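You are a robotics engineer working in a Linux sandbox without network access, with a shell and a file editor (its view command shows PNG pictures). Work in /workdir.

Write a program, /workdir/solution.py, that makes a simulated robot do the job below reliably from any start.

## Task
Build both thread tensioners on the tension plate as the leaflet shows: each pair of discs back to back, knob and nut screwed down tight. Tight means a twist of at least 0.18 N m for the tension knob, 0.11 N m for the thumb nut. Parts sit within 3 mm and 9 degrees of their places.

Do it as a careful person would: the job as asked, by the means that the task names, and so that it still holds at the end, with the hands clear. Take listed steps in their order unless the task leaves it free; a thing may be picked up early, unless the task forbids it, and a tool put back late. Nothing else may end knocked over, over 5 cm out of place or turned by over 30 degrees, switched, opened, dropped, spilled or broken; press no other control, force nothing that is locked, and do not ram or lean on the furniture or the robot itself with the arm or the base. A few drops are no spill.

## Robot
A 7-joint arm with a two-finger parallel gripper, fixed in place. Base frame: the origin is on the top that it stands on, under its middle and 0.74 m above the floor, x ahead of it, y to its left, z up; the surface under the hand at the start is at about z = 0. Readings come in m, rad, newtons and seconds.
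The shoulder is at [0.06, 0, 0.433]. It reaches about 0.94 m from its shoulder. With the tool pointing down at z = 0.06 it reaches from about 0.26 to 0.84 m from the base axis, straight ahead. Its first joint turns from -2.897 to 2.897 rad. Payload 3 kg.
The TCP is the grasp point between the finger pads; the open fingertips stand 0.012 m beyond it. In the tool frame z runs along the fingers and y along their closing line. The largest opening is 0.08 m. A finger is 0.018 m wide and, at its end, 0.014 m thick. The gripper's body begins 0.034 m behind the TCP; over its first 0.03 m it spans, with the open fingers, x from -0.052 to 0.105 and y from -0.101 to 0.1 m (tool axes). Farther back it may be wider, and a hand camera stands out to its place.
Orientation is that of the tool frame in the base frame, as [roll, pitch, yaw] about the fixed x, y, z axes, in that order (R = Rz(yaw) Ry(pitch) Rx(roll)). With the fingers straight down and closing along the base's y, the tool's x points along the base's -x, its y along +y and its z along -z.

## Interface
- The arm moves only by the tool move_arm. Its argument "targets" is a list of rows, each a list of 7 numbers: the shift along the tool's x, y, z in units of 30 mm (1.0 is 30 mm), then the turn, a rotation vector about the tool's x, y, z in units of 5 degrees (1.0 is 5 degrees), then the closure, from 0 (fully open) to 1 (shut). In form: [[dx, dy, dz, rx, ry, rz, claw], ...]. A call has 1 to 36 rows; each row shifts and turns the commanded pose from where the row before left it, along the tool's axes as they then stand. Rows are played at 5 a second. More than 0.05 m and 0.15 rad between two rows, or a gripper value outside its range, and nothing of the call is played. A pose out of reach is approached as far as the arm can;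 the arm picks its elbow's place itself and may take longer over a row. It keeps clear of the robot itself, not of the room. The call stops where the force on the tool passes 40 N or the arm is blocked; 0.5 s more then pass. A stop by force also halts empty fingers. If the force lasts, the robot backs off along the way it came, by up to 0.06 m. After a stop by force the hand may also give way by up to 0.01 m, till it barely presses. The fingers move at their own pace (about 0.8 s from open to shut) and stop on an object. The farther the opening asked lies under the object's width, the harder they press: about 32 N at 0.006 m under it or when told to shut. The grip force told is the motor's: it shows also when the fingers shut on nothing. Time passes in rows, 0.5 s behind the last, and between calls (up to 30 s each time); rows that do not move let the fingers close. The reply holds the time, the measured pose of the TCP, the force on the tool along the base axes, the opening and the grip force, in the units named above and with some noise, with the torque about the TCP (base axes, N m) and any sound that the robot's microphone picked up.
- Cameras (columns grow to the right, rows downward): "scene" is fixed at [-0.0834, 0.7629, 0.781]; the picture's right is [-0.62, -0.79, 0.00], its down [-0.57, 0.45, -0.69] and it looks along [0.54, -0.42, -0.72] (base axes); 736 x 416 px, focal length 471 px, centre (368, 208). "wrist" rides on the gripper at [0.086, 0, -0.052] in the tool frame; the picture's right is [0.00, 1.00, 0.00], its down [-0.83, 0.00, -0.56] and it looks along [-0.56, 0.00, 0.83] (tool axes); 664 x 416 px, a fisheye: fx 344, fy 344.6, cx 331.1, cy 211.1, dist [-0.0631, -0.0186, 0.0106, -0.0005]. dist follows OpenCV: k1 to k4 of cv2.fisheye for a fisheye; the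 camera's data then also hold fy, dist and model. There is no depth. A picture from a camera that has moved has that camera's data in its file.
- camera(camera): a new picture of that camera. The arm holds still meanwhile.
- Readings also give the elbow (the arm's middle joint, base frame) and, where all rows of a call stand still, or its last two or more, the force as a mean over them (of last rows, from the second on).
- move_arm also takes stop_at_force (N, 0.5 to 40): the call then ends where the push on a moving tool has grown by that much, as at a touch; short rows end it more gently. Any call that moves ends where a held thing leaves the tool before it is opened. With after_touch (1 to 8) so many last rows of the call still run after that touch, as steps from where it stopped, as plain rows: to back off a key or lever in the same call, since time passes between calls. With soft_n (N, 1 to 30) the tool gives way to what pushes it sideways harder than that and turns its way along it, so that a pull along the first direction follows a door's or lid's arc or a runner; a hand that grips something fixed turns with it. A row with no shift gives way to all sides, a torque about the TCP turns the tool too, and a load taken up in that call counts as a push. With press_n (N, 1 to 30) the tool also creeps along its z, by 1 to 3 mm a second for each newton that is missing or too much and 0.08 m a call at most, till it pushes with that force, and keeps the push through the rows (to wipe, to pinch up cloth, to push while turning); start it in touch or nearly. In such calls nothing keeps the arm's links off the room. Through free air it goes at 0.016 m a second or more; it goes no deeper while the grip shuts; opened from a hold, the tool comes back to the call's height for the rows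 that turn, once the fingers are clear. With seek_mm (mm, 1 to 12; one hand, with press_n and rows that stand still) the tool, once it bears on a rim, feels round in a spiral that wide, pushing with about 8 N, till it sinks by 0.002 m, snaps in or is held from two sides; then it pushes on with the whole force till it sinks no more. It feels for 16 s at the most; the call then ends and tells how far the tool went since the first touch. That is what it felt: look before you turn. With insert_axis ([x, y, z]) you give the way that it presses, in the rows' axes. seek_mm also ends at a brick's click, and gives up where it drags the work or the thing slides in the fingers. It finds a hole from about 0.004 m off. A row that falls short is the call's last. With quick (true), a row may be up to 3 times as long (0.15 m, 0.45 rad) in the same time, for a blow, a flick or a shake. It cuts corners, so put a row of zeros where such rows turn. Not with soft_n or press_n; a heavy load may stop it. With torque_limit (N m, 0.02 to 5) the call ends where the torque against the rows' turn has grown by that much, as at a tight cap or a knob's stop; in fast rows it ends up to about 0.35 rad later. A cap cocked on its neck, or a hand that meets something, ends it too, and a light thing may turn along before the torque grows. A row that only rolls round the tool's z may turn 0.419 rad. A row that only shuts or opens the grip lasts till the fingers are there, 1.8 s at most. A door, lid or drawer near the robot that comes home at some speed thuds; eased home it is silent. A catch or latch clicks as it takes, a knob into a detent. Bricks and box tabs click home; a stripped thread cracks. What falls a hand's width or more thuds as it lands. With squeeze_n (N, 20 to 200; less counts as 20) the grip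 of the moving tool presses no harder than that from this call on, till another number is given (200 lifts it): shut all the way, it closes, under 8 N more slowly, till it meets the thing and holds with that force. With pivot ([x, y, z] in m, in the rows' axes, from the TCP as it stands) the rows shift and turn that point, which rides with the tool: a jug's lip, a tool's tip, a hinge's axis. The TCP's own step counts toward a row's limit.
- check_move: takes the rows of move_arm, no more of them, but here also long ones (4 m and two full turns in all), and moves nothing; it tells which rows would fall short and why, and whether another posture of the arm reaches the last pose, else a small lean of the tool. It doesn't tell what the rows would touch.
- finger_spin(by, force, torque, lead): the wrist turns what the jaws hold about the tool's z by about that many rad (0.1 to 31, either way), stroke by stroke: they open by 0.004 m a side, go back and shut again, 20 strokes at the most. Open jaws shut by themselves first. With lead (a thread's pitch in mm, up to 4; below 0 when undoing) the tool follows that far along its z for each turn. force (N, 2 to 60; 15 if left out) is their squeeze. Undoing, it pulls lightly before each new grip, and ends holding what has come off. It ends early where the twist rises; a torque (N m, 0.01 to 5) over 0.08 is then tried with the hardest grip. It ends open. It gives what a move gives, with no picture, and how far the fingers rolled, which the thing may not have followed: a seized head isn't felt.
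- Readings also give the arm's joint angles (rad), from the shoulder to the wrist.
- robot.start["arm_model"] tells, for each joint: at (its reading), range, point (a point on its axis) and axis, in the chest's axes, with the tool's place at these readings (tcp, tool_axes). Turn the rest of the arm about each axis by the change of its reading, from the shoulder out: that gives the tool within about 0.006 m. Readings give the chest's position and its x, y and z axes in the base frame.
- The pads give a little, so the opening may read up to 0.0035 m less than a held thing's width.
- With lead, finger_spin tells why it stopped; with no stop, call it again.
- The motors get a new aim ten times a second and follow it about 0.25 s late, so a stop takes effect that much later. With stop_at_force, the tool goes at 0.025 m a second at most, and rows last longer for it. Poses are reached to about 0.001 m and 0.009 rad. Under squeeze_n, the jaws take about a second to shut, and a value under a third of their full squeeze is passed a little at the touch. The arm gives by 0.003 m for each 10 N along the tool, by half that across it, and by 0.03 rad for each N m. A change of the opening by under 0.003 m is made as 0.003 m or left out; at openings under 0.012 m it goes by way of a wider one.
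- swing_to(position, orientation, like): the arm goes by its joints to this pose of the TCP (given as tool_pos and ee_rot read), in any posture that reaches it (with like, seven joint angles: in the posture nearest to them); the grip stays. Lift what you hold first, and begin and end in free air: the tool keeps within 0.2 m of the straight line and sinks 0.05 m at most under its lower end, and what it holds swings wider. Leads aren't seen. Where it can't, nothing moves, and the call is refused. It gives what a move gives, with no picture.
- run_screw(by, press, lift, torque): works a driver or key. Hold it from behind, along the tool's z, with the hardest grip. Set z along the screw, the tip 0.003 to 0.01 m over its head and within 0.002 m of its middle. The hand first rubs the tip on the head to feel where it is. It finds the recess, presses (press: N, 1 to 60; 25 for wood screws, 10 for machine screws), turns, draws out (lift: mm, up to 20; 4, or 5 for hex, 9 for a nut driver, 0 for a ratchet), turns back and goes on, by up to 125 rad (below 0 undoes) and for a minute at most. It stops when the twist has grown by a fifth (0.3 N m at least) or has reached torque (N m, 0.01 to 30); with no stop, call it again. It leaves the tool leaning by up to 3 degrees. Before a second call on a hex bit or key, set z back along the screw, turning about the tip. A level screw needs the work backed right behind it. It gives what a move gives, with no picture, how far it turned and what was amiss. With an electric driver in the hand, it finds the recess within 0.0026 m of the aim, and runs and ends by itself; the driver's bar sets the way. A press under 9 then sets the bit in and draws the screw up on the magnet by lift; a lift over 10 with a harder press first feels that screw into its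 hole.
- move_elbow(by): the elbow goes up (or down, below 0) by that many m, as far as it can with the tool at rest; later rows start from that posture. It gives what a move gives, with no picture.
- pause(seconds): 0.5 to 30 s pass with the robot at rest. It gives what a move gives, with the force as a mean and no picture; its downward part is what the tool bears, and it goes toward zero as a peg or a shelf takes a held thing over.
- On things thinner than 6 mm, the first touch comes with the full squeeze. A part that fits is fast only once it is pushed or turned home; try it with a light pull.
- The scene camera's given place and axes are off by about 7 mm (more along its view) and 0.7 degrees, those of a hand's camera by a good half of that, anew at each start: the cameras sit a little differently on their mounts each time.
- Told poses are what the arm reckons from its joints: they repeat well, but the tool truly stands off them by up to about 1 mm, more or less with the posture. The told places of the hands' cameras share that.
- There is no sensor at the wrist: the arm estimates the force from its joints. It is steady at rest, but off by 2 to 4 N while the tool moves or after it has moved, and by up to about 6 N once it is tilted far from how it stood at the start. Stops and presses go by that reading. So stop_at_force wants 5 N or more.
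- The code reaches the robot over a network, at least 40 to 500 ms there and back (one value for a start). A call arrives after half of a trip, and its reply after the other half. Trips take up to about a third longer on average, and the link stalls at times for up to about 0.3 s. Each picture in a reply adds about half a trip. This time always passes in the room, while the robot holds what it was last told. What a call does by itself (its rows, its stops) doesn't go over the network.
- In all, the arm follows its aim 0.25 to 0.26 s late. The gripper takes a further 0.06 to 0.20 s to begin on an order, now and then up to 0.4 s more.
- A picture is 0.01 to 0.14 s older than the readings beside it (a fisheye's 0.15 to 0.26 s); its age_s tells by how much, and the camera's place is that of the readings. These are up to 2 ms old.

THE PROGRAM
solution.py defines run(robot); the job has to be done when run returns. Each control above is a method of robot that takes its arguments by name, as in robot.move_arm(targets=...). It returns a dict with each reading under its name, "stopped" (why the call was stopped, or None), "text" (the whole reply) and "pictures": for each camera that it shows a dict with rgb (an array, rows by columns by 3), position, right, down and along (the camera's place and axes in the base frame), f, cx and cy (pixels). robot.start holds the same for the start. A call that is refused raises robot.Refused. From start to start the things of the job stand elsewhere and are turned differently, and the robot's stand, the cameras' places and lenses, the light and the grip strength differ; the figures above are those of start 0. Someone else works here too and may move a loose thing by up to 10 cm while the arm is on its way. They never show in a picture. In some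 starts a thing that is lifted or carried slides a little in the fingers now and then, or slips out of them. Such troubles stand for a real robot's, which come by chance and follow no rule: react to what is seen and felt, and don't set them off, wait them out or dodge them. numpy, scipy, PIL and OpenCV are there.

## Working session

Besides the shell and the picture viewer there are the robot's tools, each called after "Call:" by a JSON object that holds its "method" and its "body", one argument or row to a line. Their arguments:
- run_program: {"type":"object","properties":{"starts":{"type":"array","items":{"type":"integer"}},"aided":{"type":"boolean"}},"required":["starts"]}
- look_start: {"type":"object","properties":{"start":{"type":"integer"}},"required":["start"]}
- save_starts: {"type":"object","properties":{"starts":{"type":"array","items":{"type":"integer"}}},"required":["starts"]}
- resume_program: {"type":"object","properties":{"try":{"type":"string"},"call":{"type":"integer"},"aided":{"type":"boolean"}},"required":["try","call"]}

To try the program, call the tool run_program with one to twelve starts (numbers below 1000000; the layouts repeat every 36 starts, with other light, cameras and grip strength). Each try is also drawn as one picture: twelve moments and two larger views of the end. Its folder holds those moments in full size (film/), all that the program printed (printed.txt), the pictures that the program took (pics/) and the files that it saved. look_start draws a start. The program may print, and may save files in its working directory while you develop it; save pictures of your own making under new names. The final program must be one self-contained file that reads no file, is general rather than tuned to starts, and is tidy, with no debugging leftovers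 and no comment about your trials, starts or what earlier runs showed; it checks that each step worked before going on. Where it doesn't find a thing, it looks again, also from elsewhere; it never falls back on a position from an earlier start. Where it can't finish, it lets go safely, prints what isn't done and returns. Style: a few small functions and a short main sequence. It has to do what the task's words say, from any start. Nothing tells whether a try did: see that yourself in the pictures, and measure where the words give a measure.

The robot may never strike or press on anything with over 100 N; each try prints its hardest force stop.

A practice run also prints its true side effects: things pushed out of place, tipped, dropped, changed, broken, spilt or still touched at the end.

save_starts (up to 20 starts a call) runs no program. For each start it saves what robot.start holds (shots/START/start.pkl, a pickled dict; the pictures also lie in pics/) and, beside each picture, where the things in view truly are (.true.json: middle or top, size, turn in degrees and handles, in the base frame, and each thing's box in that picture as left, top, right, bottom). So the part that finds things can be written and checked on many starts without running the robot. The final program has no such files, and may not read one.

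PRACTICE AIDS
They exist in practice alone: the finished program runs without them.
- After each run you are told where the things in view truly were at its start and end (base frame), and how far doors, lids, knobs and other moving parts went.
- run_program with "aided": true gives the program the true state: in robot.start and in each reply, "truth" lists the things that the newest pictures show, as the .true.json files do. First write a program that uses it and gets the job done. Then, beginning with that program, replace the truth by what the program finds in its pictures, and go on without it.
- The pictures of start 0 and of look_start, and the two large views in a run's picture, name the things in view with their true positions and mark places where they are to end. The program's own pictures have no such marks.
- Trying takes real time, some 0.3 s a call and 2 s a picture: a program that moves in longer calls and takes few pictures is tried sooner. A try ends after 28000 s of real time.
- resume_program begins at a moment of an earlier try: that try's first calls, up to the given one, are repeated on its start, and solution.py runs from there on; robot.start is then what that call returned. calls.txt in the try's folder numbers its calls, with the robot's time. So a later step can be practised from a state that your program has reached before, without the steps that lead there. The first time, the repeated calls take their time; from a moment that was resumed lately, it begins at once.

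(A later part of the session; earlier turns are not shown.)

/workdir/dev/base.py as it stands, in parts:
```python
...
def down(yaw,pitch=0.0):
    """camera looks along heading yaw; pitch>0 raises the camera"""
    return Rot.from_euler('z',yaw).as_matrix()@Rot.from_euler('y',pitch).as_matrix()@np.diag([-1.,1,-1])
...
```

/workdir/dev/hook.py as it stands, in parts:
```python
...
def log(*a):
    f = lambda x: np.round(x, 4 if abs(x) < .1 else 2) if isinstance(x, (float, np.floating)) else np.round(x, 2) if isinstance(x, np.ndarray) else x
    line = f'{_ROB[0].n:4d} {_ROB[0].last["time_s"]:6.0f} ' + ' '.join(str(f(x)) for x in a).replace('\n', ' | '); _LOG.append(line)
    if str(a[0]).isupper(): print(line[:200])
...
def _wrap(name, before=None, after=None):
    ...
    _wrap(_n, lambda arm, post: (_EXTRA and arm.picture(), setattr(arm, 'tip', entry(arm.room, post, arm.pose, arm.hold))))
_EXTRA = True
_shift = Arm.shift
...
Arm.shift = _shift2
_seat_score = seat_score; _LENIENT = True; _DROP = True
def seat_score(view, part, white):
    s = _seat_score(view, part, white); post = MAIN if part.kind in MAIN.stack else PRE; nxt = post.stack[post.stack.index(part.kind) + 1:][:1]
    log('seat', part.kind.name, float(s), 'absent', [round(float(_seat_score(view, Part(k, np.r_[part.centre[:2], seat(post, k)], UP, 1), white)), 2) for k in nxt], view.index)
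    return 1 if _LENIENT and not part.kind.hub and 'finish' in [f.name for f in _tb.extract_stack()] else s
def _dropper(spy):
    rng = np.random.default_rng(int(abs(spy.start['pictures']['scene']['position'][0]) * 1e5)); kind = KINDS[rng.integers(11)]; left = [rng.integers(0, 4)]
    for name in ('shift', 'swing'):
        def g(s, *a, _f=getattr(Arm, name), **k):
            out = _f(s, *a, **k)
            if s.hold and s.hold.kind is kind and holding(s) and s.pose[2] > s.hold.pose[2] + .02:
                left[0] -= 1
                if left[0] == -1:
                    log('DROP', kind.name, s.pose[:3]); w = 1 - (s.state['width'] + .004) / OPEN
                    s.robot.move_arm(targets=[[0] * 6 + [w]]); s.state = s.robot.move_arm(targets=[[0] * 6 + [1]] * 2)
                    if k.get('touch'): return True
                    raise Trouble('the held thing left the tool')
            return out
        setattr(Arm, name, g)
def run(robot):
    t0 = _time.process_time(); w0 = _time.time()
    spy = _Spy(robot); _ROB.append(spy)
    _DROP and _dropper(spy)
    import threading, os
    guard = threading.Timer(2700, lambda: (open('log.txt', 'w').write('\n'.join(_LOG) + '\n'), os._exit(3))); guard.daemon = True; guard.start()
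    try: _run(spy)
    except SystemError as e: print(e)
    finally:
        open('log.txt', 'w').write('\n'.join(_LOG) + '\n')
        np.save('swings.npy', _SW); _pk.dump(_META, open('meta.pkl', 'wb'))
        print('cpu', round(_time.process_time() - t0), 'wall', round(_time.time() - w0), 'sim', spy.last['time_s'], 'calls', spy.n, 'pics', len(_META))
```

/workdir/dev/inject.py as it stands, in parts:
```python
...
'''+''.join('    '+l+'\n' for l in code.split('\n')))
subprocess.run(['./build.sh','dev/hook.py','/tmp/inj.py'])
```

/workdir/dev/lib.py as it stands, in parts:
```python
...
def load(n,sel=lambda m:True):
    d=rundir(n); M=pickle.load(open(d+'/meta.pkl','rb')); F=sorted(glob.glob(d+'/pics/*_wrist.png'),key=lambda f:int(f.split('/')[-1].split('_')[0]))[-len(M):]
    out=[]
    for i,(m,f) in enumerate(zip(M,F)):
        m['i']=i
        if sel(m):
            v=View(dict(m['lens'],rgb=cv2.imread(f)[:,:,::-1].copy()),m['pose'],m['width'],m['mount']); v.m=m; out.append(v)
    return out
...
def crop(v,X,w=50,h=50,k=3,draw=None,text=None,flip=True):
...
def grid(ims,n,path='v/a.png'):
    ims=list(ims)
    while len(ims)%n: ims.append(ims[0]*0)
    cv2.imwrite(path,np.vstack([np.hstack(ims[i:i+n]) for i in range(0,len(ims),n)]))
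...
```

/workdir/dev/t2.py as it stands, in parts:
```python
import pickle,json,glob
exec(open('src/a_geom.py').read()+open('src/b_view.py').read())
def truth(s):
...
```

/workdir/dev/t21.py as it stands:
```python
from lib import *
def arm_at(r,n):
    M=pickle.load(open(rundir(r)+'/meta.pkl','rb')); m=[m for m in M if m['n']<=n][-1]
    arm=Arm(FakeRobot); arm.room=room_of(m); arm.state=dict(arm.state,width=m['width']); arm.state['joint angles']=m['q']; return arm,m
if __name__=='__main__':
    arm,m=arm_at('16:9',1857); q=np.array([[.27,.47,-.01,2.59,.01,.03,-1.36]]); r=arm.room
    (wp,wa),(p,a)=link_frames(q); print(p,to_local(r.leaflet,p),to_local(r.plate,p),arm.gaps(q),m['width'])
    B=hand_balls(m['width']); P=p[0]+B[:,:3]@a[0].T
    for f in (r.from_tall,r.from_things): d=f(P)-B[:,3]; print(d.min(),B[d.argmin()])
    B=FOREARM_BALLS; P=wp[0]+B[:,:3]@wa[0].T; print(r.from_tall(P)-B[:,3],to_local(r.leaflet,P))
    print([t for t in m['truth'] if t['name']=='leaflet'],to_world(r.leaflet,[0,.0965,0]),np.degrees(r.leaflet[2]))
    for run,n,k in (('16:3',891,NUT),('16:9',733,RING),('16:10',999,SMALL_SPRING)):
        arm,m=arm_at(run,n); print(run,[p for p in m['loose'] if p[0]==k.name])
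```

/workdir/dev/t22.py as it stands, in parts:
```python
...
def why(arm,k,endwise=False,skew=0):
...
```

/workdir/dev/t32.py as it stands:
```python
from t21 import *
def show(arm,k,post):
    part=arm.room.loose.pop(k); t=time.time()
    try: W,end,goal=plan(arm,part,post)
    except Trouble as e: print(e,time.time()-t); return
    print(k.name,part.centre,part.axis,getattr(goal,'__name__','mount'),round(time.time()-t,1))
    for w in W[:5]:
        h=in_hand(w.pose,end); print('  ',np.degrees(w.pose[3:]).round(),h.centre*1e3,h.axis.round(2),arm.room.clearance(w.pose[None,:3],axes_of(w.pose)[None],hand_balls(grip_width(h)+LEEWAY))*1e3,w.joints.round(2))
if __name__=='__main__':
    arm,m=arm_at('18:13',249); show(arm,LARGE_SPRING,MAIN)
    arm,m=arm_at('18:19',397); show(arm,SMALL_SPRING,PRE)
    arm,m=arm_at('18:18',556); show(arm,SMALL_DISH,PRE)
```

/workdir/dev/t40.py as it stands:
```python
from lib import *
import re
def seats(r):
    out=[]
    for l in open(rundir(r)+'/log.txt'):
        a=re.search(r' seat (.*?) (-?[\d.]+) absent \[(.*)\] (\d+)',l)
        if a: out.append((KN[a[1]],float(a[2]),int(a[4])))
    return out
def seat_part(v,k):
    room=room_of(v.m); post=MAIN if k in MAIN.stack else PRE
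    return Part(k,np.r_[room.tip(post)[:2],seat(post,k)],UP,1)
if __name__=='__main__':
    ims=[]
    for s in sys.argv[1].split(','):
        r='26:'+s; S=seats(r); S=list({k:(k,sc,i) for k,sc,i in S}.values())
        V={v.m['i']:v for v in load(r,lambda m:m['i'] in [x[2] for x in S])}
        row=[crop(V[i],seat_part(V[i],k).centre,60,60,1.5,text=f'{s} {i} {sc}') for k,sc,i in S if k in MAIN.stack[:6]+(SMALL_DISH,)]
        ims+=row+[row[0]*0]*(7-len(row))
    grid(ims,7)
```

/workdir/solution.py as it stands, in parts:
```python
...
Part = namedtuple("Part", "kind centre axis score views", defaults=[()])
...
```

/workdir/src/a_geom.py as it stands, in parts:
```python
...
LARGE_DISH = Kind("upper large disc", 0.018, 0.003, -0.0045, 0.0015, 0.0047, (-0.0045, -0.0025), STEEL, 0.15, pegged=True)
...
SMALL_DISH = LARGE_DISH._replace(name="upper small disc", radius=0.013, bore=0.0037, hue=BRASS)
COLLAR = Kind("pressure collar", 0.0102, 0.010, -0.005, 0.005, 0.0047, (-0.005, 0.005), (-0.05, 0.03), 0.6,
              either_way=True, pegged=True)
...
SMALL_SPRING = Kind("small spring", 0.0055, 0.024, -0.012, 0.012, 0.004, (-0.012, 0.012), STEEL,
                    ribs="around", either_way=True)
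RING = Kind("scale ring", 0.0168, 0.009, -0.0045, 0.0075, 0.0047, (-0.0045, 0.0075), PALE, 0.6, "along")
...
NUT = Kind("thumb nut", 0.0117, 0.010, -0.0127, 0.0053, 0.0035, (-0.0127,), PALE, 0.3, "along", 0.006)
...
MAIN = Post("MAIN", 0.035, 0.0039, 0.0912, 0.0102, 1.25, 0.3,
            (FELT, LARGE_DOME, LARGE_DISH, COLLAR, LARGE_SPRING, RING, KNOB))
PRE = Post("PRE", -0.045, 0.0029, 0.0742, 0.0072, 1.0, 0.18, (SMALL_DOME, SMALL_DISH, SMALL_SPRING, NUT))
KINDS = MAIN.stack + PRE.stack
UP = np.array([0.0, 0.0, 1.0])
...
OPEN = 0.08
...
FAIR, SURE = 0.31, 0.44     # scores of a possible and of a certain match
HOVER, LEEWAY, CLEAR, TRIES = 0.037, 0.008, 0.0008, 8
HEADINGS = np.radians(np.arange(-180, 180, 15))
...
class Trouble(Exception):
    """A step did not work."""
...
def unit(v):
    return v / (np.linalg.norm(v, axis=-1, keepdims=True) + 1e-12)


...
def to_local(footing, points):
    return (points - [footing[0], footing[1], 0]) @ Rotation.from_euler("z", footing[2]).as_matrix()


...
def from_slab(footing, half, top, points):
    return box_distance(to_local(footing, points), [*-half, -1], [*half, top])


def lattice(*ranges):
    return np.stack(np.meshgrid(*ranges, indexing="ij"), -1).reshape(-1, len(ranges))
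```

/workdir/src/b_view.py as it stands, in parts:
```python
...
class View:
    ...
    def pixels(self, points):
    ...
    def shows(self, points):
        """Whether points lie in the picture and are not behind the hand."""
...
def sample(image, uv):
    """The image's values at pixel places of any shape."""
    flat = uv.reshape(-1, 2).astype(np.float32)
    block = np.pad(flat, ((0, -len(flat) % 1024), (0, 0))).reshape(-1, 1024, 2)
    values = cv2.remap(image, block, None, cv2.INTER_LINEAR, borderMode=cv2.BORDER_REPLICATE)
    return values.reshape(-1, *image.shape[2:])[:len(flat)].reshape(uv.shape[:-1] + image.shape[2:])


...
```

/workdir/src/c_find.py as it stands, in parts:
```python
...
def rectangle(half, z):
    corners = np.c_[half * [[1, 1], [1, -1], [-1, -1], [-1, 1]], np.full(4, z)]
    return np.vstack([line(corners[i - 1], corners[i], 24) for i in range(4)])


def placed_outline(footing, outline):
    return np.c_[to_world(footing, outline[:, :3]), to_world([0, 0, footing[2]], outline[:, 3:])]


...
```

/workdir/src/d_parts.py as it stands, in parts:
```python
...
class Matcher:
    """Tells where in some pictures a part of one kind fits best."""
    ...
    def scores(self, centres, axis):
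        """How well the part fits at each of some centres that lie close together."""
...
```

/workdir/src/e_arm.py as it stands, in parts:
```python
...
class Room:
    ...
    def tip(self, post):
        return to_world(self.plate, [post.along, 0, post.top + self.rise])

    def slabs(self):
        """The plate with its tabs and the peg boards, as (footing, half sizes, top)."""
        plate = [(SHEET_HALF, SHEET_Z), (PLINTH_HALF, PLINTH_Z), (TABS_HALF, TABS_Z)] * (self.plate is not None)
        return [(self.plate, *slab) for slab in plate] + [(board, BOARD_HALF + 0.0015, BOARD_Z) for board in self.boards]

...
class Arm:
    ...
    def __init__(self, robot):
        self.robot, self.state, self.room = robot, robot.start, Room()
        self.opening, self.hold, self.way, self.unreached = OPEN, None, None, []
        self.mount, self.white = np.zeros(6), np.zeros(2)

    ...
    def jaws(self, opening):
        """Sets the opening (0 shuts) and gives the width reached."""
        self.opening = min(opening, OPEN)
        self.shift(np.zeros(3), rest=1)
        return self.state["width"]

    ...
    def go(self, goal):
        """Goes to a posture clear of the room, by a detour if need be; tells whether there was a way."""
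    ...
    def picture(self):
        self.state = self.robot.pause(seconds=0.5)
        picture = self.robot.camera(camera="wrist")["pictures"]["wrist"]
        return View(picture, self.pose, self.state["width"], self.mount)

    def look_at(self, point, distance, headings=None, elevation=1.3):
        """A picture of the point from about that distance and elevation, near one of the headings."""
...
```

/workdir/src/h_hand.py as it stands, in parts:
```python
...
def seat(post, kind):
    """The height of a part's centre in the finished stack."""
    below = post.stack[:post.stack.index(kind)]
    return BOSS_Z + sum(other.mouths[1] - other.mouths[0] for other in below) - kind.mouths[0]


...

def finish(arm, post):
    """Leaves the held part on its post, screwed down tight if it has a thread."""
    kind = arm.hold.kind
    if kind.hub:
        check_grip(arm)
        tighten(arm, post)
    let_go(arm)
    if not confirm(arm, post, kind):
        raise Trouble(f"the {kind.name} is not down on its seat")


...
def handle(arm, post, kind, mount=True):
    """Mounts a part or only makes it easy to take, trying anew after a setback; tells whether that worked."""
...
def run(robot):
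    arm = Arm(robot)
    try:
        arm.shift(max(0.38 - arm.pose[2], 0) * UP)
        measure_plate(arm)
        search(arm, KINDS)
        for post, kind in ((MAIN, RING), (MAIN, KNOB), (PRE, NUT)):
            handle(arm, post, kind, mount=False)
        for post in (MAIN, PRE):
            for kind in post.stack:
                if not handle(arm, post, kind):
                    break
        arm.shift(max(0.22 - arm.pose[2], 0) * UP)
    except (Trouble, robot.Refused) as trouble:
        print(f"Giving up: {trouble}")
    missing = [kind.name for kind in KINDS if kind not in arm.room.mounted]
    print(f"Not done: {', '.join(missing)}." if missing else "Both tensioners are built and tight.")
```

View /workdir/v/a.png

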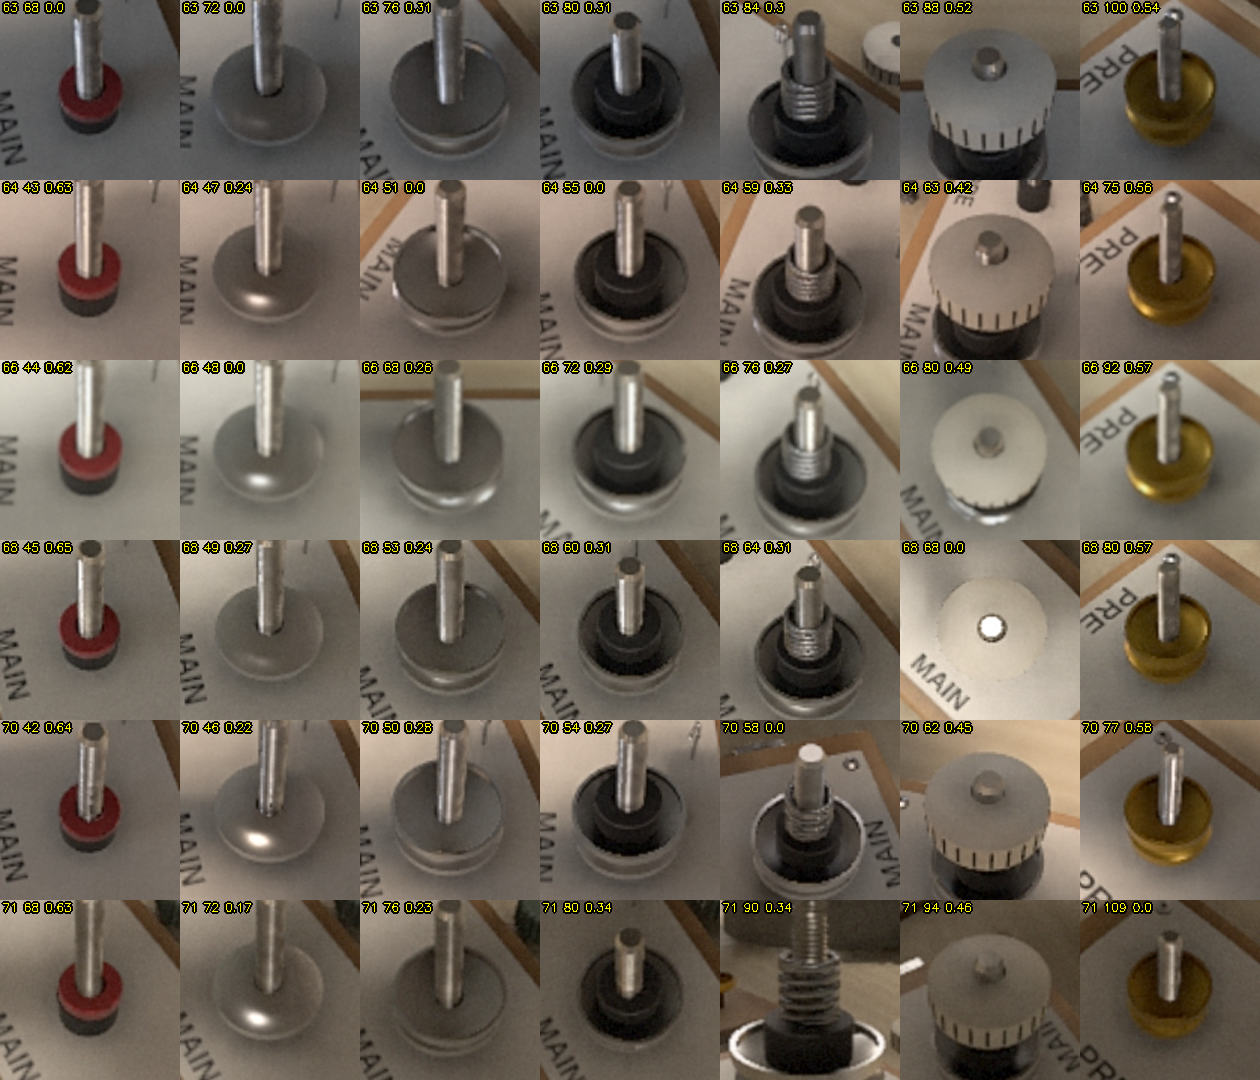

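```bash
cd /workdir && export OMP_NUM_THREADS=1 && ls runs | tr '\n' ' ' | tail -c 700; cat > dev/t41.py <<'E'
from t40 import *
D=[]
for d in sorted(glob.glob('runs/026_start*')):
    r='26:'+d.split('start')[1]; S=seats(r); S=list({k:(k,sc,i) for k,sc,i in S}.values())
    want=[x[2]-j for x in S for j in (0,1)]
    V={v.m['i']:v for v in load(r,lambda m:m['i'] in want)}
    for k,sc,i in S:
        p=seat_part(V[i],k); row=[]
        for v in (V[i],V[i-1]):
            shifts = lattice(*[[-0.0007, 0, 0.0007]] * 2, np.arange(-0.004, 0.01, 0.0005))
            s=Matcher(k,[v],v.m['white']).scores(p.centre+shifts,UP); near=abs(shifts[:,2])<.0026
            row+=[s[near].max(),s.max(),shifts[s.argmax(),2]*1e3]
        D.append((k.name,r,row,np.degrees(np.arcsin(unit(V[i].place-p.centre)[2])),np.linalg.norm(V[i].place-V[i-1].place)*1e3))
for k in KINDS:
    print(k.name)
    for n,r,row,el,mv in D:
        if n==k.name and (k in MAIN.stack[1:5] or abs(row[2])>2): print('  ',r,np.round(row,2),round(el),round(mv,1))
E
timeout 500 python3 dev/t41.py
```

```text
_start13 015_start15 015_start18 015_start32 015_start6 016_start10 016_start2 016_start3 016_start9 017_start0 017_start1 017_start10 017_start13 017_start18 017_start19 017_start21 017_start22 017_start29 017_start4 017_start5 017_start8 018_start1 018_start13 018_start18 018_start19 018_start29 018_start5 019_start13 019_start19 020_start13 021_start11 021_start12 021_start14 021_start15 021_start20 021_start24 021_start6 021_start7 022_start12 022_start14 022_start6 022_start7 023_start6 024_start6 025_start36 025_start42 025_start52 025_start54 025_start59 025_start61 025_start62 025_start69 026_start53 026_start63 026_start64 026_start66 026_start67 026_start68 026_start70 026_start71 felt washer
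   26:63 [ 0.65  0.65 -3.    0.22  0.22 -3.  ] 65 0.6
lower large disc
   26:53 [ 0.14  0.14  2.    0.16  0.16 -2.  ] 59 0.3
   26:63 [ 0.3   0.3  -4.    0.08  0.08 -2.  ] 60 0.7
   26:64 [ 0.24  0.24 -1.    0.15  0.15  0.5 ] 60 0.8
   26:66 [ 0.21  0.21 -3.    0.13  0.13  0.  ] 60 0.3
   26:67 [ 0.2  0.2 -1.5  0.1  0.1 -1.5] 60 1.5
   26:68 [ 0.27  0.27 -1.5   0.14  0.14 -1.  ] 59 1.0
   26:70 [ 0.22  0.22 -1.5   0.15  0.15 -3.5 ] 60 0.3
   26:71 [ 0.17  0.17 -2.    0.15  0.15 -0.5 ] 59 1.4
upper large disc
   26:53 [ 0.28  0.28  1.    0.14  0.16 -4.  ] 57 0.3
   26:63 [ 0.31  0.31  0.5   0.1   0.12 -4.  ] 58 0.4
   26:64 [ 0.27  0.28 -3.5   0.09  0.1  -4.  ] 58 0.7
   26:66 [ 0.26  0.26 -1.    0.16  0.16  1.5 ] 58 0.3
   26:67 [ 0.28  0.28  0.5   0.13  0.13 -4.  ] 59 0.6
   26:68 [ 0.24  0.24  0.5   0.11  0.12 -4.  ] 57 1.0
   26:70 [ 0.28  0.28  0.    0.12  0.14 -4.  ] 58 0.8
   26:71 [ 0.23  0.23 -2.5   0.09  0.12 -4.  ] 57 0.6
pressure collar
   26:53 [0.28 0.28 0.   0.09 0.15 7.5 ] 62 0.8
   26:63 [ 0.31  0.31 -1.5   0.08  0.14  9.5 ] 63 1.0
   26:64 [ 0.32  0.32 -3.    0.07  0.09  6.  ] 57 1.2
   26:66 [0.29 0.29 0.5  0.04 0.08 7.  ] 57 0.7
   26:67 [ 0.24  0.24 -2.5   0.07  0.07  7.  ] 58 0.5
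   26:68 [ 0.31  0.31 -1.5   0.1   0.1   4.  ] 63 1.6
   26:70 [0.27 0.27 1.   0.08 0.08 1.  ] 58 0.5
   26:71 [0.34 0.34 0.5  0.13 0.14 6.  ] 69 1.0
large spring
   26:53 [ 0.29  0.29 -1.5   0.11  0.13 -4.  ] 54 1.2
   26:63 [ 0.3   0.3  -1.5   0.06  0.08 -4.  ] 48 0.8
   26:64 [ 0.33  0.33 -2.    0.09  0.09 -4.  ] 56 0.6
   26:66 [ 0.27  0.27 -1.    0.1   0.11 -4.  ] 55 0.7
   26:67 [ 0.3   0.3  -0.5   0.14  0.14 -1.5 ] 56 1.0
   26:68 [ 0.31  0.31 -0.5   0.07  0.09 -4.  ] 55 0.9
   26:70 [ 0.28  0.28 -3.5   0.09  0.09  1.  ] 55 1.4
   26:71 [ 0.34  0.34  1.    0.03  0.03 -2.5 ] 18 1.1
scale ring
   26:66 [ 0.49  0.49  2.5   0.28  0.3  -4.  ] 76 1.1
   26:68 [ 0.35  0.35 -3.    0.15  0.15  2.  ] 88 0.4
tension knob
lower small disc
   26:53 [ 0.7   0.7  -2.5   0.09  0.09 -1.5 ] 56 1.1
   26:70 [ 0.72  0.72 -2.5   0.09  0.09  0.5 ] 57 1.9
upper small disc
   26:71 [ 0.47  0.49 -4.    0.49  0.55 -4.  ] 61 0.6
small spring
   26:63 [0.48 0.48 2.5  0.12 0.13 7.5 ] 53 0.6
thumb nut
```

```bash
cd /workdir && export OMP_NUM_THREADS=1 && ls runs/026_start71 runs/026_start71/film; cat dev/sum.py; python3 - <<'E'
import pickle
M=pickle.load(open('/workdir/runs/026_start71/meta.pkl','rb'))
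for i in (104,105,108,109,113,117):
    print(i,[(t['name'],t['centre'],t['tilt']) for t in M[i]['truth'] if 'small' in t['name'] or 'nut' in t['name']])
E
grep -n -A22 'DROP' runs/026_start71/log.txt | cut -c1-220
```

```text
runs/026_start71:
calls.txt
film
film.png
log.txt
meta.pkl
pics
printed.txt
solution.py
swings.npy

runs/026_start71/film:
00_0s.png
01_32s.png
02_67s.png
03_98s.png
04_153s.png
05_215s.png
06_310s.png
07_428s.png
08_589s.png
09_747s.png
10_872s.png
11_1054s.png
import sys,glob,re,numpy as np
for f in sorted(glob.glob(f'/workdir/runs/{int(sys.argv[1]):03d}_start*/log.txt')):
    L=open(f).read().split('\n'); print('==',f.split('/')[-2],'overviews',[l.split()[1] for l in L if l.endswith('overview')],'refused',sum('refused' in l for l in L),'inspects',sum(' inspect ' in l for l in L))
    for l in L:
        l=re.sub(' +',' ',l)
        a=re.search(r'true in hand.*\[(.*)\]',l)
        if a and abs(np.array(a[1].split(),float)).max()>1.6: print(l)
        a=re.search(r'inspect.* (-?0\.\d+) tilt.*\[(.*?)\], \d+\)',l)
        if a and float(a[1])>.31 and (float(a[1])<.44 or abs(np.array(eval(a[2]))).max()>2): print(l[:150])
        if 'stopped' in l and 'rose to' not in l or ' touch take' in l or 'trouble' in l or 'touch back' in l: print(l[:130])
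104 [('small tension disc', [0.464, 0.131, 0.111], 180), ('small tension disc', [0.276, -0.01, 0.021], 0), ('small coil spring', [0.55, 0.358, 0.012], 0), ('thumb nut', [0.398, 0.219, 0.009], 0)]
105 [('small tension disc', [0.464, 0.131, 0.039], 180), ('small tension disc', [0.276, -0.01, 0.021], 0), ('small coil spring', [0.55, 0.358, 0.012], 0), ('thumb nut', [0.398, 0.219, 0.009], 0)]
108 [('small tension disc', [0.464, 0.131, 0.039], 180), ('small tension disc', [0.464, 0.131, 0.109], 1), ('small coil spring', [0.55, 0.358, 0.012], 0), ('thumb nut', [0.398, 0.219, 0.009], 0)]
109 [('small tension disc', [0.464, 0.131, 0.039], 180), ('small tension disc', [0.464, 0.131, 0.045], 0), ('small coil spring', [0.55, 0.358, 0.012], 0), ('thumb nut', [0.398, 0.219, 0.009], 0)]
113 [('small tension disc', [0.464, 0.131, 0.039], 180), ('small tension disc', [0.464, 0.131, 0.045], 0), ('small coil spring', [0.463, 0.131, 0.056], 0), ('thumb nut', [0.398, 0.219, 0.009], 0)]
117 [('small tension disc', [0.464, 0.131, 0.039], 180), ('small tension disc', [0.464, 0.131, 0.045], 0), ('small coil spring', [0.463, 0.131, 0.056], 0), ('thumb nut', [0.463, 0.131, 0.077], 0)]
102: 477    770 DROP lower small disc [0.67 0.22 0.06]
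103- 481    775 trouble the lower small disc did not come up
104- 481    775 advance lower small disc True
105- 488    783 inspect [0.667, 0.224, 0.018] lower small disc 0.71 tilt 0 [100, 101] ('small tension disc', [0.3, 0.9, 0.0], 180)
106- 488    783 plan mount [665.31 221.89  15.52] [0. 0. 1.]
107- 493    788 again [ 0.08 -0.08  0.03] 0.68 0.71  102
108- 502    800 hold [-1.07  0.    7.04] [ 0. -0. -1.] 0.025 30.1 [ 0.66  0.22  0.02 -0.26  0.   -0.  ]
109- 504    801    true in hand small tension disc [ 0.64 -0.4   0.15] 180 pic 103
110- 508    805    true in hand small tension disc [-0.05  0.22  0.35] 180 pic 104
111- 511    809 poke lower small disc [-0.01 -0.29 -6.8 ] 0.025
112- 512    811 poke lower small disc [ -0.     0.71 -30.6 ] 0.025
113- 516    816 seat lower small disc 0.68 absent [0.0] 105
114- 516    816 advance upper small disc True
115- 516    816 plan mount [275.57  -9.72  22.55] [0. 0. 1.]
116- 522    825 again [ 0.06 -0.01  0.07] 0.63 0.67  106
117- 526    833 hold [ 0.2 -0.   6.3] [ 0.17  0.   -0.99] 0.025 30.0 [ 0.28 -0.01  0.03  0.    0.17  0.  ]
118- 528    834    true in hand small tension disc [ 0.31 -0.31  0.18] 1 pic 107
119- 533    841    true in hand small tension disc [-0.49 -0.31 -0.36] 1 pic 108
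120- 539    847 poke upper small disc [-0.41  0.48 -7.13] 0.025
121- 540    849 poke upper small disc [  0.49   0.08 -20.23] 0.025
122- 544    852 seat upper small disc 0.0 absent [0.0] 109
123- 544    852 advance small spring True
124- 544    852 plan mount [549.82 358.48  12.01] [0. 0. 1.]
```

```bash
cd /workdir && export OMP_NUM_THREADS=1 && cat > dev/t42.py <<'E'
from t40 import *
def change(before, after, part):
    k=part.kind
    angle, share, height = lattice(HEADINGS, [0.7, 0.8, 0.9, 1], np.linspace(-.5,.5,5)).T
    points = part.centre + np.c_[k.radius*share*np.cos(angle), k.radius*share*np.sin(angle), height*k.band]
    seen = before.shows(points) & after.shows(points)
    a, b = (sample(cv2.GaussianBlur(v.tint,(0,0),1.5), v.pixels(points[seen])) for v in (before, after))
    d=b-a
    ex=np.median(after.tint-before.tint,(0,1))
    return np.linalg.norm(d-ex,axis=1).mean(), np.linalg.norm(d-np.median(d,0),axis=1).mean(), np.percentile(np.linalg.norm(d-ex,axis=1),70), seen.mean(), ex[0]
D=[]
for d in sorted(glob.glob('runs/026_start*')):
    r='26:'+d.split('start')[1]; S=seats(r); S=list({k:(k,sc,i) for k,sc,i in S}.values())
    want=[x[2]-j for x in S for j in (0,1)]
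    V={v.m['i']:v for v in load(r,lambda m:m['i'] in want)}
    for k,sc,i in S:
        p=seat_part(V[i],k); o=seat_part(V[i],SMALL_DISH if k in MAIN.stack else LARGE_DISH)
        low=p._replace(centre=np.r_[p.centre[:2],.03],kind=COLLAR)
        D.append((k.name,r,change(V[i-1],V[i],p),change(V[i-1],V[i],o) if V[i].shows(o.centre) else [np.nan]*5))
for k in KINDS:
    A=np.array([a for n,r,a,b in D if n==k.name]); B=np.array([b for n,r,a,b in D if n==k.name])
    print(k.name,'seen',A[:,3].min().round(2),'exp',abs(A[:,4]).max().round(2))
    for j in range(3): print('    ',np.sort(A[:,j]).round(2),np.sort(B[:,j])[::-1].round(2))
E
timeout 500 python3 dev/t42.py; grep -h ' spin ' runs/02[156]_start*/log.txt | awk '{print $4,$5}' | sort -n | tr '\n' ';'
```

```text
0.0852 3.65;0.0856 14.87;0.0856 2.36;0.0857 15.71;0.0858 15.22;0.086 15.71;0.0861 4.08;0.0862 15.71;0.0862 3.21;0.0865 3.21;0.0867 15.71;0.0868 1.94;0.0869 1.52;0.0869 14.87;0.087 15.71;0.087 15.71;0.0871 4.12;0.0873 15.71;0.0873 2.36;0.0874 18.85;0.0874 20.07;0.0876 0.66;0.0876 15.12;0.0876 15.71;0.0878 18.85;0.0879 21.12;0.088 15.71;0.0883 3.21;0.0886 15.71;0.0887 15.71;0.0888 15.71;0.0888 2.37;0.0889 19.55;0.0891 17.45;0.0891 18.15;0.0891 18.33;0.0892 16.93;0.0893 15.71;0.0893 3.65;0.0894 18.15;0.0895 0.65;0.0896 18.33;0.0896 19.02;0.0897 16.93;0.0897 21.12;0.0898 17.45;0.0898 17.8;0.0898 18.15;0.0901 18.5;0.0903 17.8;0.0903 18.15;0.0906 18.15;0.0906 2.37;0.0909 15.71;0.0911 13.47;0.0926 15.71;0.0927 6.56;0.0928 18.33;0.0929 4.1;0.0932 19.9;0.0943 16.93;0.1 0.82;0.1 1.48;0.1 17.8;0.1 18.5;0.1 18.94;0.1 18.94;0.1 19.02;0.1 19.23;0.11 0.0;0.11 0.19;0.11 0.47;0.11 0.72;0.11 0.72;0.11 0.82;0.11 0.96;0.11 1.12;0.11 1.12;0.11 1.12;0.11 1.47;0.11 1.66;0.11 1.94;0.11 15.88;0.11 16.93;0.11 17.8;0.11 17.8;0.11 17.98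;0.11 17.98;0.11 18.33;0.11 18.33;0.11 18.33;0.11 18.33;0.11 18.68;0.11 18.85;0.11 18.85;0.11 18.88;0.11 18.92;0.11 18.94;0.11 3.21;Traceback (most recent call last):
  File "/workdir/dev/t42.py", line 19, in <module>
    D.append((k.name,r,change(V[i-1],V[i],p),change(V[i-1],V[i],o) if V[i].shows(o.centre) else [np.nan]*5))
                       ~~~~~~^^^^^^^^^^^^^^^
  File "/workdir/dev/t42.py", line 7, in change
    a, b = (sample(cv2.GaussianBlur(v.tint,(0,0),1.5), v.pixels(points[seen])) for v in (before, after))
    ^^^^
  File "/workdir/dev/t42.py", line 7, in <genexpr>
    a, b = (sample(cv2.GaussianBlur(v.tint,(0,0),1.5), v.pixels(points[seen])) for v in (before, after))
            ~~~~~~^^^^^^^^^^^^^^^^^^^^^^^^^^^^^^^^^^^^^^^^^^^^^^^^^^^^^^^^^^^^
  File "/workdir/src/b_view.py", line 61, in sample
    values = cv2.remap(image, block, None, cv2.INTER_LINEAR, borderMode=cv2.BORDER_REPLICATE)
cv2.error: OpenCV(4.12.0) /io/opencv/modules/imgproc/src/imgwarp.cpp:1703: error: (-215:Assertion failed) !_map1.empty() in function 'remap'
```

```bash
cd /workdir && export OMP_NUM_THREADS=1 && sed -i 's/^    a, b = (sample/    if not seen.any(): print("unseen",part.kind.name,after.m["i"]); return [np.nan]*5\n    a, b = (sample/' dev/t42.py && timeout 500 python3 dev/t42.py
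```

```text
unseen felt washer 51
unseen upper small disc 51
felt washer seen nan exp nan
     [0.87 0.89 0.91 0.92 0.92 0.93 0.94  nan] [ nan 2.11 1.75 1.55 0.45 0.36 0.02 0.01]
     [0.45 0.45 0.45 0.46 0.48 0.48 0.5   nan] [ nan 0.66 0.56 0.44 0.35 0.26 0.02 0.01]
     [1.21 1.21 1.25 1.25 1.28 1.29 1.31  nan] [ nan 2.31 2.1  1.92 0.6  0.2  0.02 0.01]
lower large disc seen 1.0 exp 0.06
     [0.24 0.25 0.27 0.3  0.31 0.32 0.34 0.34] [0.95 0.83 0.83 0.47 0.41 0.03 0.03 0.02]
     [0.23 0.24 0.27 0.27 0.28 0.28 0.3  0.34] [0.52 0.49 0.48 0.45 0.4  0.03 0.03 0.02]
     [0.14 0.23 0.28 0.32 0.36 0.37 0.39 0.41] [1.19 1.12 1.11 0.92 0.55 0.03 0.03 0.02]
upper large disc seen 1.0 exp 0.1
     [0.22 0.26 0.26 0.28 0.28 0.31 0.32 0.36] [0.32 0.05 0.05 0.04 0.03 0.03 0.02 0.02]
     [0.16 0.18 0.2  0.21 0.22 0.23 0.23 0.23] [0.31 0.05 0.04 0.04 0.03 0.03 0.02 0.02]
     [0.26 0.31 0.35 0.35 0.35 0.37 0.39 0.41] [0.43 0.07 0.06 0.04 0.03 0.03 0.02 0.02]
pressure collar seen 1.0 exp 0.08
     [0.44 0.48 0.49 0.49 0.5  0.52 0.53 0.73] [ nan  nan 1.47 1.4  0.76 0.25 0.02 0.01]
     [0.19 0.19 0.2  0.21 0.22 0.24 0.24 0.26] [ nan  nan 0.71 0.59 0.57 0.25 0.02 0.01]
     [0.51 0.58 0.64 0.64 0.65 0.67 0.68 0.93] [ nan  nan 2.04 2.02 1.51 0.11 0.02 0.01]
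large spring seen 1.0 exp 0.14
     [0.31 0.33 0.38 0.41 0.42 0.42 0.43 0.44] [ nan 0.09 0.02 0.02 0.02 0.02 0.01 0.01]
     [0.27 0.31 0.32 0.38 0.39 0.4  0.43 0.44] [ nan 0.09 0.02 0.02 0.02 0.02 0.01 0.01]
     [0.45 0.47 0.54 0.55 0.62 0.62 0.63 0.65] [ nan 0.06 0.02 0.02 0.02 0.01 0.01 0.01]
scale ring seen 1.0 exp 0.12
     [0.12 0.38 0.42 0.47 0.49 0.58 0.66] [ nan  nan 0.39 0.04 0.03 0.03 0.02]
     [0.09 0.31 0.4  0.43 0.45 0.47 0.66] [ nan  nan 0.34 0.04 0.03 0.02 0.02]
     [0.17 0.5  0.52 0.54 0.57 0.72 1.26] [ nan  nan 0.49 0.04 0.03 0.03 0.02]
tension knob seen 1.0 exp 0.14
     [0.52 0.56 0.77 0.77 0.79 0.85 0.87] [1.05 0.88 0.77 0.74 0.5  0.47 0.43]
     [0.35 0.42 0.43 0.44 0.45 0.45 0.46] [0.59 0.5  0.5  0.46 0.43 0.42 0.41]
     [0.65 0.7  1.02 1.06 1.08 1.11 1.15] [1.46 1.38 1.2  1.18 0.7  0.67 0.56]
lower small disc seen 1.0 exp 0.12
     [0.99 1.05 1.06 1.06 1.09 1.09 1.1  1.11] [0.07 0.06 0.06 0.06 0.06 0.06 0.05 0.05]
     [0.43 0.48 0.49 0.51 0.51 0.52 0.52 0.62] [0.07 0.06 0.06 0.06 0.06 0.05 0.05 0.05]
     [1.28 1.35 1.4  1.42 1.42 1.42 1.43 1.44] [0.09 0.08 0.07 0.07 0.06 0.06 0.06 0.06]
upper small disc seen 1.0 exp 0.06
     [0.52 0.63 0.65 0.68 0.69 0.71 0.71 0.73] [0.06 0.06 0.05 0.05 0.05 0.05 0.05 0.03]
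     [0.41 0.52 0.56 0.58 0.61 0.64 0.64 0.67] [0.06 0.05 0.05 0.05 0.05 0.05 0.05 0.03]
     [0.6  0.83 0.86 0.91 0.93 0.97 1.01 1.01] [0.07 0.07 0.07 0.06 0.06 0.06 0.05 0.04]
small spring seen 1.0 exp 0.1
     [0.46 0.47 0.48 0.49 0.55 0.55 0.56 0.57] [0.06 0.06 0.05 0.05 0.05 0.05 0.05 0.05]
     [0.39 0.41 0.44 0.45 0.46 0.48 0.48 0.5 ] [0.06 0.06 0.05 0.05 0.05 0.05 0.05 0.04]
     [0.6  0.65 0.69 0.69 0.72 0.78 0.85 0.85] [0.07 0.07 0.06 0.06 0.06 0.06 0.05 0.04]
thumb nut seen 1.0 exp 0.14
     [0.21 0.36 0.38 0.41 0.41 0.43 0.66] [0.69 0.68 0.57 0.56 0.56 0.53 0.52]
     [0.2  0.3  0.31 0.34 0.36 0.36 0.4 ] [0.68 0.68 0.54 0.5  0.48 0.45 0.34]
     [0.23 0.47 0.49 0.52 0.53 0.59 0.77] [1.02 0.95 0.77 0.7  0.68 0.66 0.57]
```

```bash
cd /workdir && export OMP_NUM_THREADS=1 && cp solution.py bak/run26.py && cat dev/ed.py && python3 - <<'E'
import sys; sys.path.insert(0,'dev')
from ed import *
f='src/h_hand.py'
s=open(f).read()
a=s.index('def seat_score'); b=s.index('def finish(arm')
s=s[:a]+'''def change(before, after, part):
    """How much the place of a part differs between two pictures, their exposure aside."""
    angle, share, level = lattice(HEADINGS, np.linspace(0.55, 1, 4), np.linspace(-0.5, 0.5, 5)).T
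    radius = share * part.kind.radius
    points = part.centre + np.c_[radius * np.cos(angle), radius * np.sin(angle), level * part.kind.band]
    old, new = (sample(cv2.GaussianBlur(view.tint, (0, 0), 1.5), view.pixels(points)) for view in (before, after))
    return np.linalg.norm(new - old - np.median(after.tint - before.tint, (0, 1)), axis=1).mean()


def standing_proud(view, part, white):
    """How far above its place a picture shows a part."""
    shifts = lattice(*[[-0.0005, 0, 0.0005]] * 2, np.arange(-0.004, 0.01, 0.0005))
    return shifts[Matcher(part.kind, [view], white).scores(part.centre + shifts, UP).argmax(), 2]


def confirm(arm, post, kind):
    """Counts a part as mounted if it has turned up on its seat; a knob or nut has to be all the way down."""
    room, (before, joints) = arm.room, arm.lookout
    part = Part(kind, np.r_[room.tip(post)[:2], seat(post, kind)], UP, 1)
    arm.jaws(OPEN)
    if not arm.go(joints):
        raise Trouble("there is no clear way to look at the post")
    after = arm.picture()
    if change(before, after, part) > CHANGED and not (kind.hub and standing_proud(after, part, arm.white) > 0.003):
        room.mounted[kind], arm.lookout = part, (after, joints)
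    return kind in room.mounted


'''+s[b:]
s=s.replace('''        for post in (MAIN, PRE):
            for kind in post.stack:
                if not handle(arm, post, kind):
                    break
''','''        for post in (MAIN, PRE):
            build(arm, post)
''')
s=s.replace('''def run(robot):''','''def build(arm, post):
    """Mounts a post's parts in their order; each is checked from where the bare post was looked at."""
    arm.lookout = arm.look_at(arm.room.tip(post), 0.14, elevation=0.8), arm.joints
    for kind in post.stack:
        if not handle(arm, post, kind):
            break


def run(robot):''')
open(f,'w').write(s)
f='src/a_geom.py'; s=open(f).read()
s=s.replace('''HOVER, LEEWAY''','''CHANGED = 0.11              # the least change of tint that a newly mounted part makes
HOVER, LEEWAY''');open(f,'w').write(s)
f='src/e_arm.py'; s=open(f).read()
s=s.replace("self.mount, self.white = np.zeros(6), np.zeros(2)","self.mount, self.white, self.lookout = np.zeros(6), np.zeros(2), None");open(f,'w').write(s)
f='dev/hook.py'; s=open(f).read()
a=s.index('_seat_score = '); b=s.index('def _dropper')
s=s[:a]+'''_DROP = False
def _other(p):
    k = SMALL_SPRING if p.kind in MAIN.stack else LARGE_DISH; post = MAIN if k in MAIN.stack else PRE
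    return Part(k, np.r_[_ARM[0].room.tip(post)[:2], seat(post, k)], UP, 1)
_ARM = []; _change = change
_wrap('build', lambda arm, post: _ARM.append(arm))
_wrap('change', None, lambda out, a, b, p: log('seat', p.kind.name, float(out), 'absent', [round(float(_change(a, b, _other(p))), 2)], b.index))
_wrap('standing_proud', None, lambda out, v, p, w: log('proud', p.kind.name, float(out)))
'''+s[b:]
s=s.replace('_EXTRA = True','_EXTRA = False')
open(f,'w').write(s)
E
grep -E 'advance|trouble|plan' runs/026_start67/log.txt | head -14
cat > dev/t43.py <<'E'
from t32 import *
from t22 import why
for k in (RING,NUT):
    arm,m=arm_at('26:67',137); why(arm,k)
print([(p[0],p[1]) for p in m['loose']], arm.room.plate, arm.room.leaflet, arm.room.boards)
E
timeout 300 python3 dev/t43.py
```

```text
def sub(f,a,b):
    f='/workdir/'+f; s=open(f).read(); assert a in s,(f,a); open(f,'w').write(s.replace(a,b))
def between(f,a,b,new):
    f='/workdir/'+f; s=open(f).read(); i=s.index(a); j=s.index(b,i) if b else len(s); open(f,'w').write(s[:i]+new+s[j:])
 137    212 advance scale ring False
 137    212 trouble there is no way to take the scale ring
 137    212 advance scale ring False
 152    249 trouble there is no way to take the scale ring
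 152    249 advance tension knob False
 152    249 plan mount [153.46 321.37  14.36] [0. 0. 1.]
 152    249 advance thumb nut False
 152    249 trouble there is no way to take the thumb nut
 152    249 advance thumb nut False
 158    285 trouble there is no way to take the thumb nut
 158    285 advance felt washer True
 158    285 plan mount [237.83 386.93  20.47] [0. 0. 1.]
 178    328 trouble the held thing left the tool
 179    329 advance felt washer True
scale ring [0.4413 0.3816 0.0047] [0. 0. 1.] plate [ 0.0837 -0.0668  0.0047] leaf [ 0.0774 -0.2346  0.0047] 5760 ik 5615 free [5760    0 1383] 0 both 0 0 0
   [120.  44.  -0.] [-0.003  0.     0.009] [ 0.2046 -0.0018 -0.0018] [-0.0092  0.0348  0.012   0.    ] [-0.0018 -0.003   0.      0.0034  0.0077  0.0117  0.0166  0.0154]
   [120.  44.  -0.] [-0.006  -0.      0.0105] [ 0.2036 -0.002  -0.0007] [0.0092 0.0208 0.012  0.    ] [-0.002  -0.0017  0.0008  0.0045  0.0093  0.0141  0.0178  0.0165]
   [120.  37.  -0.] [-0.003 -0.     0.009] [ 0.1998 -0.0021  0.0016] [-0.0092  0.0348  0.012   0.    ] [-0.0021 -0.0033  0.0006  0.0018  0.0058  0.0109  0.0158  0.0168]Traceback (most recent call last):
  File "/workdir/dev/t43.py", line 4, in <module>
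    arm,m=arm_at('26:67',137); why(arm,k)
                               ~~~^^^^^^^
  File "/workdir/dev/t22.py", line 5, in why
    room=arm.room; part=room.loose.pop(k); op=2*k.radius+LEEWAY
                        ~~~~~~~~~~~~~~^^^
KeyError: Kind(name='thumb nut', radius=0.0117, band=0.01, bottom=-0.0127, top=0.0053, bore=0.0035, mouths=(-0.0127,), hue=(0.05, -0.02), wall=0.3, ribs='along', hub=0.006, taper=0, either_way=False, pegged=False)
```

View /workdir/runs/026_start67/film/00_0s.png

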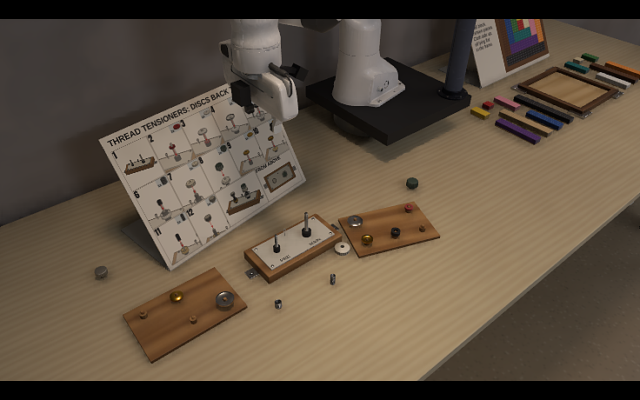

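```bash
cd /workdir && export OMP_NUM_THREADS=1 && grep -n 'def change\|def standing_proud\|def confirm\|def build\|lookout' src/*.py && grep -n '_DROP =\|_EXTRA =' dev/hook.py && cat > dev/t43.py <<'E'
from t32 import *
from t22 import why
arm,m=arm_at('26:67',137); print([(p[0],p[1]) for p in m['loose']], arm.room.plate, arm.room.leaflet, arm.room.boards)
room=arm.room; c=room.loose[RING].centre
for f,h,t in room.slabs(): print(h,t,from_slab(f,h,1,c),to_local(f,c))
arm.room.loose[NUT]=Part(NUT,np.array([.881,.124,.0127]),UP,.6); why(arm,NUT)
V=load('26:67',lambda m:m['i']<50); V=sorted([v for v in V if v.shows(c)],key=lambda v:np.linalg.norm(v.place-c))[:4]
o=np.vstack([placed_outline(f,rectangle(h,t)) for f,h,t in room.slabs()])
grid([crop(v,c,110,110,2,draw=o,text=v.m['i']) for v in V],2)
E
timeout 300 python3 dev/t43.py
```

```text
src/e_arm.py:161:        self.mount, self.white, self.lookout = np.zeros(6), np.zeros(2), None
src/h_hand.py:282:def change(before, after, part):
src/h_hand.py:291:def standing_proud(view, part, white):
src/h_hand.py:297:def confirm(arm, post, kind):
src/h_hand.py:299:    room, (before, joints) = arm.room, arm.lookout
src/h_hand.py:306:        room.mounted[kind], arm.lookout = part, (after, joints)
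src/h_hand.py:388:def build(arm, post):
src/h_hand.py:390:    arm.lookout = arm.look_at(arm.room.tip(post), 0.14, elevation=0.8), arm.joints
78:_EXTRA = False
86:_DROP = False
[('felt washer', array([0.2378, 0.3869, 0.0205])), ('lower small disc', array([0.7899, 0.2844, 0.0155])), ('upper small disc', array([0.3918, 0.4057, 0.0225])), ('lower large disc', array([0.3673, 0.3403, 0.0156])), ('upper large disc', array([0.7217, 0.3546, 0.0226])), ('pressure collar', array([0.3266, 0.4294, 0.023 ])), ('tension knob', array([0.1535, 0.3214, 0.0144])), ('large spring', array([0.6422, 0.4199, 0.0075])), ('small spring', array([0.5199, 0.441 , 0.012 ])), ('scale ring', array([0.4413, 0.3816, 0.0047]))] [0.525  0.3147 3.1403] [0.5588 0.1642 3.3183] [array([ 0.7903,  0.319 , -0.0084]), array([0.3147, 0.397 , 2.7915])]
[0.0847 0.0378] 0.028 0.02897750276898664 [ 0.0837 -0.0668  0.0047]
[0.1   0.048] 0.025 0.01877750276898664 [ 0.0837 -0.0668  0.0047]
[0.122 0.012] 0.005 0.054777502768986644 [ 0.0837 -0.0668  0.0047]
[0.1015 0.0665] 0.008 0.24796147858494313 [-0.3495  0.0596  0.0047]
[0.1015 0.0665] 0.008 0.02273106043538567 [-0.1242 -0.029   0.0047]
thumb nut [0.881  0.124  0.0127] [0. 0. 1.] plate [-0.3563  0.1902  0.0127] leaf [-0.3101  0.0962  0.0127] 5760 ik 837 free [2031 3984 5690] 1291 both 0 0 0
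   [150.  30.   0.] [0.    0.    0.009] [-0.0195  0.0055  0.0396] [ 0.     0.078 -0.078  0.028] [-0.0195 -0.0205 -0.0215 -0.0226 -0.0236 -0.0247 -0.0257 -0.0268]
   [150.  30.   0.] [ 0.     -0.      0.0105] [-0.02    0.0068  0.0391] [ 0.     0.078 -0.078  0.028] [-0.02   -0.0211 -0.0221 -0.0232 -0.0242 -0.0253 -0.0263 -0.0273]
   [-30. -36.   0.] [ 0.006 -0.     0.006] [-0.0209 -0.0108  0.0389] [ 0.095  0.    -0.063  0.027] [-0.0209 -0.0221 -0.0234 -0.0246 -0.0259 -0.0271 -0.0283 -0.029 ]
```

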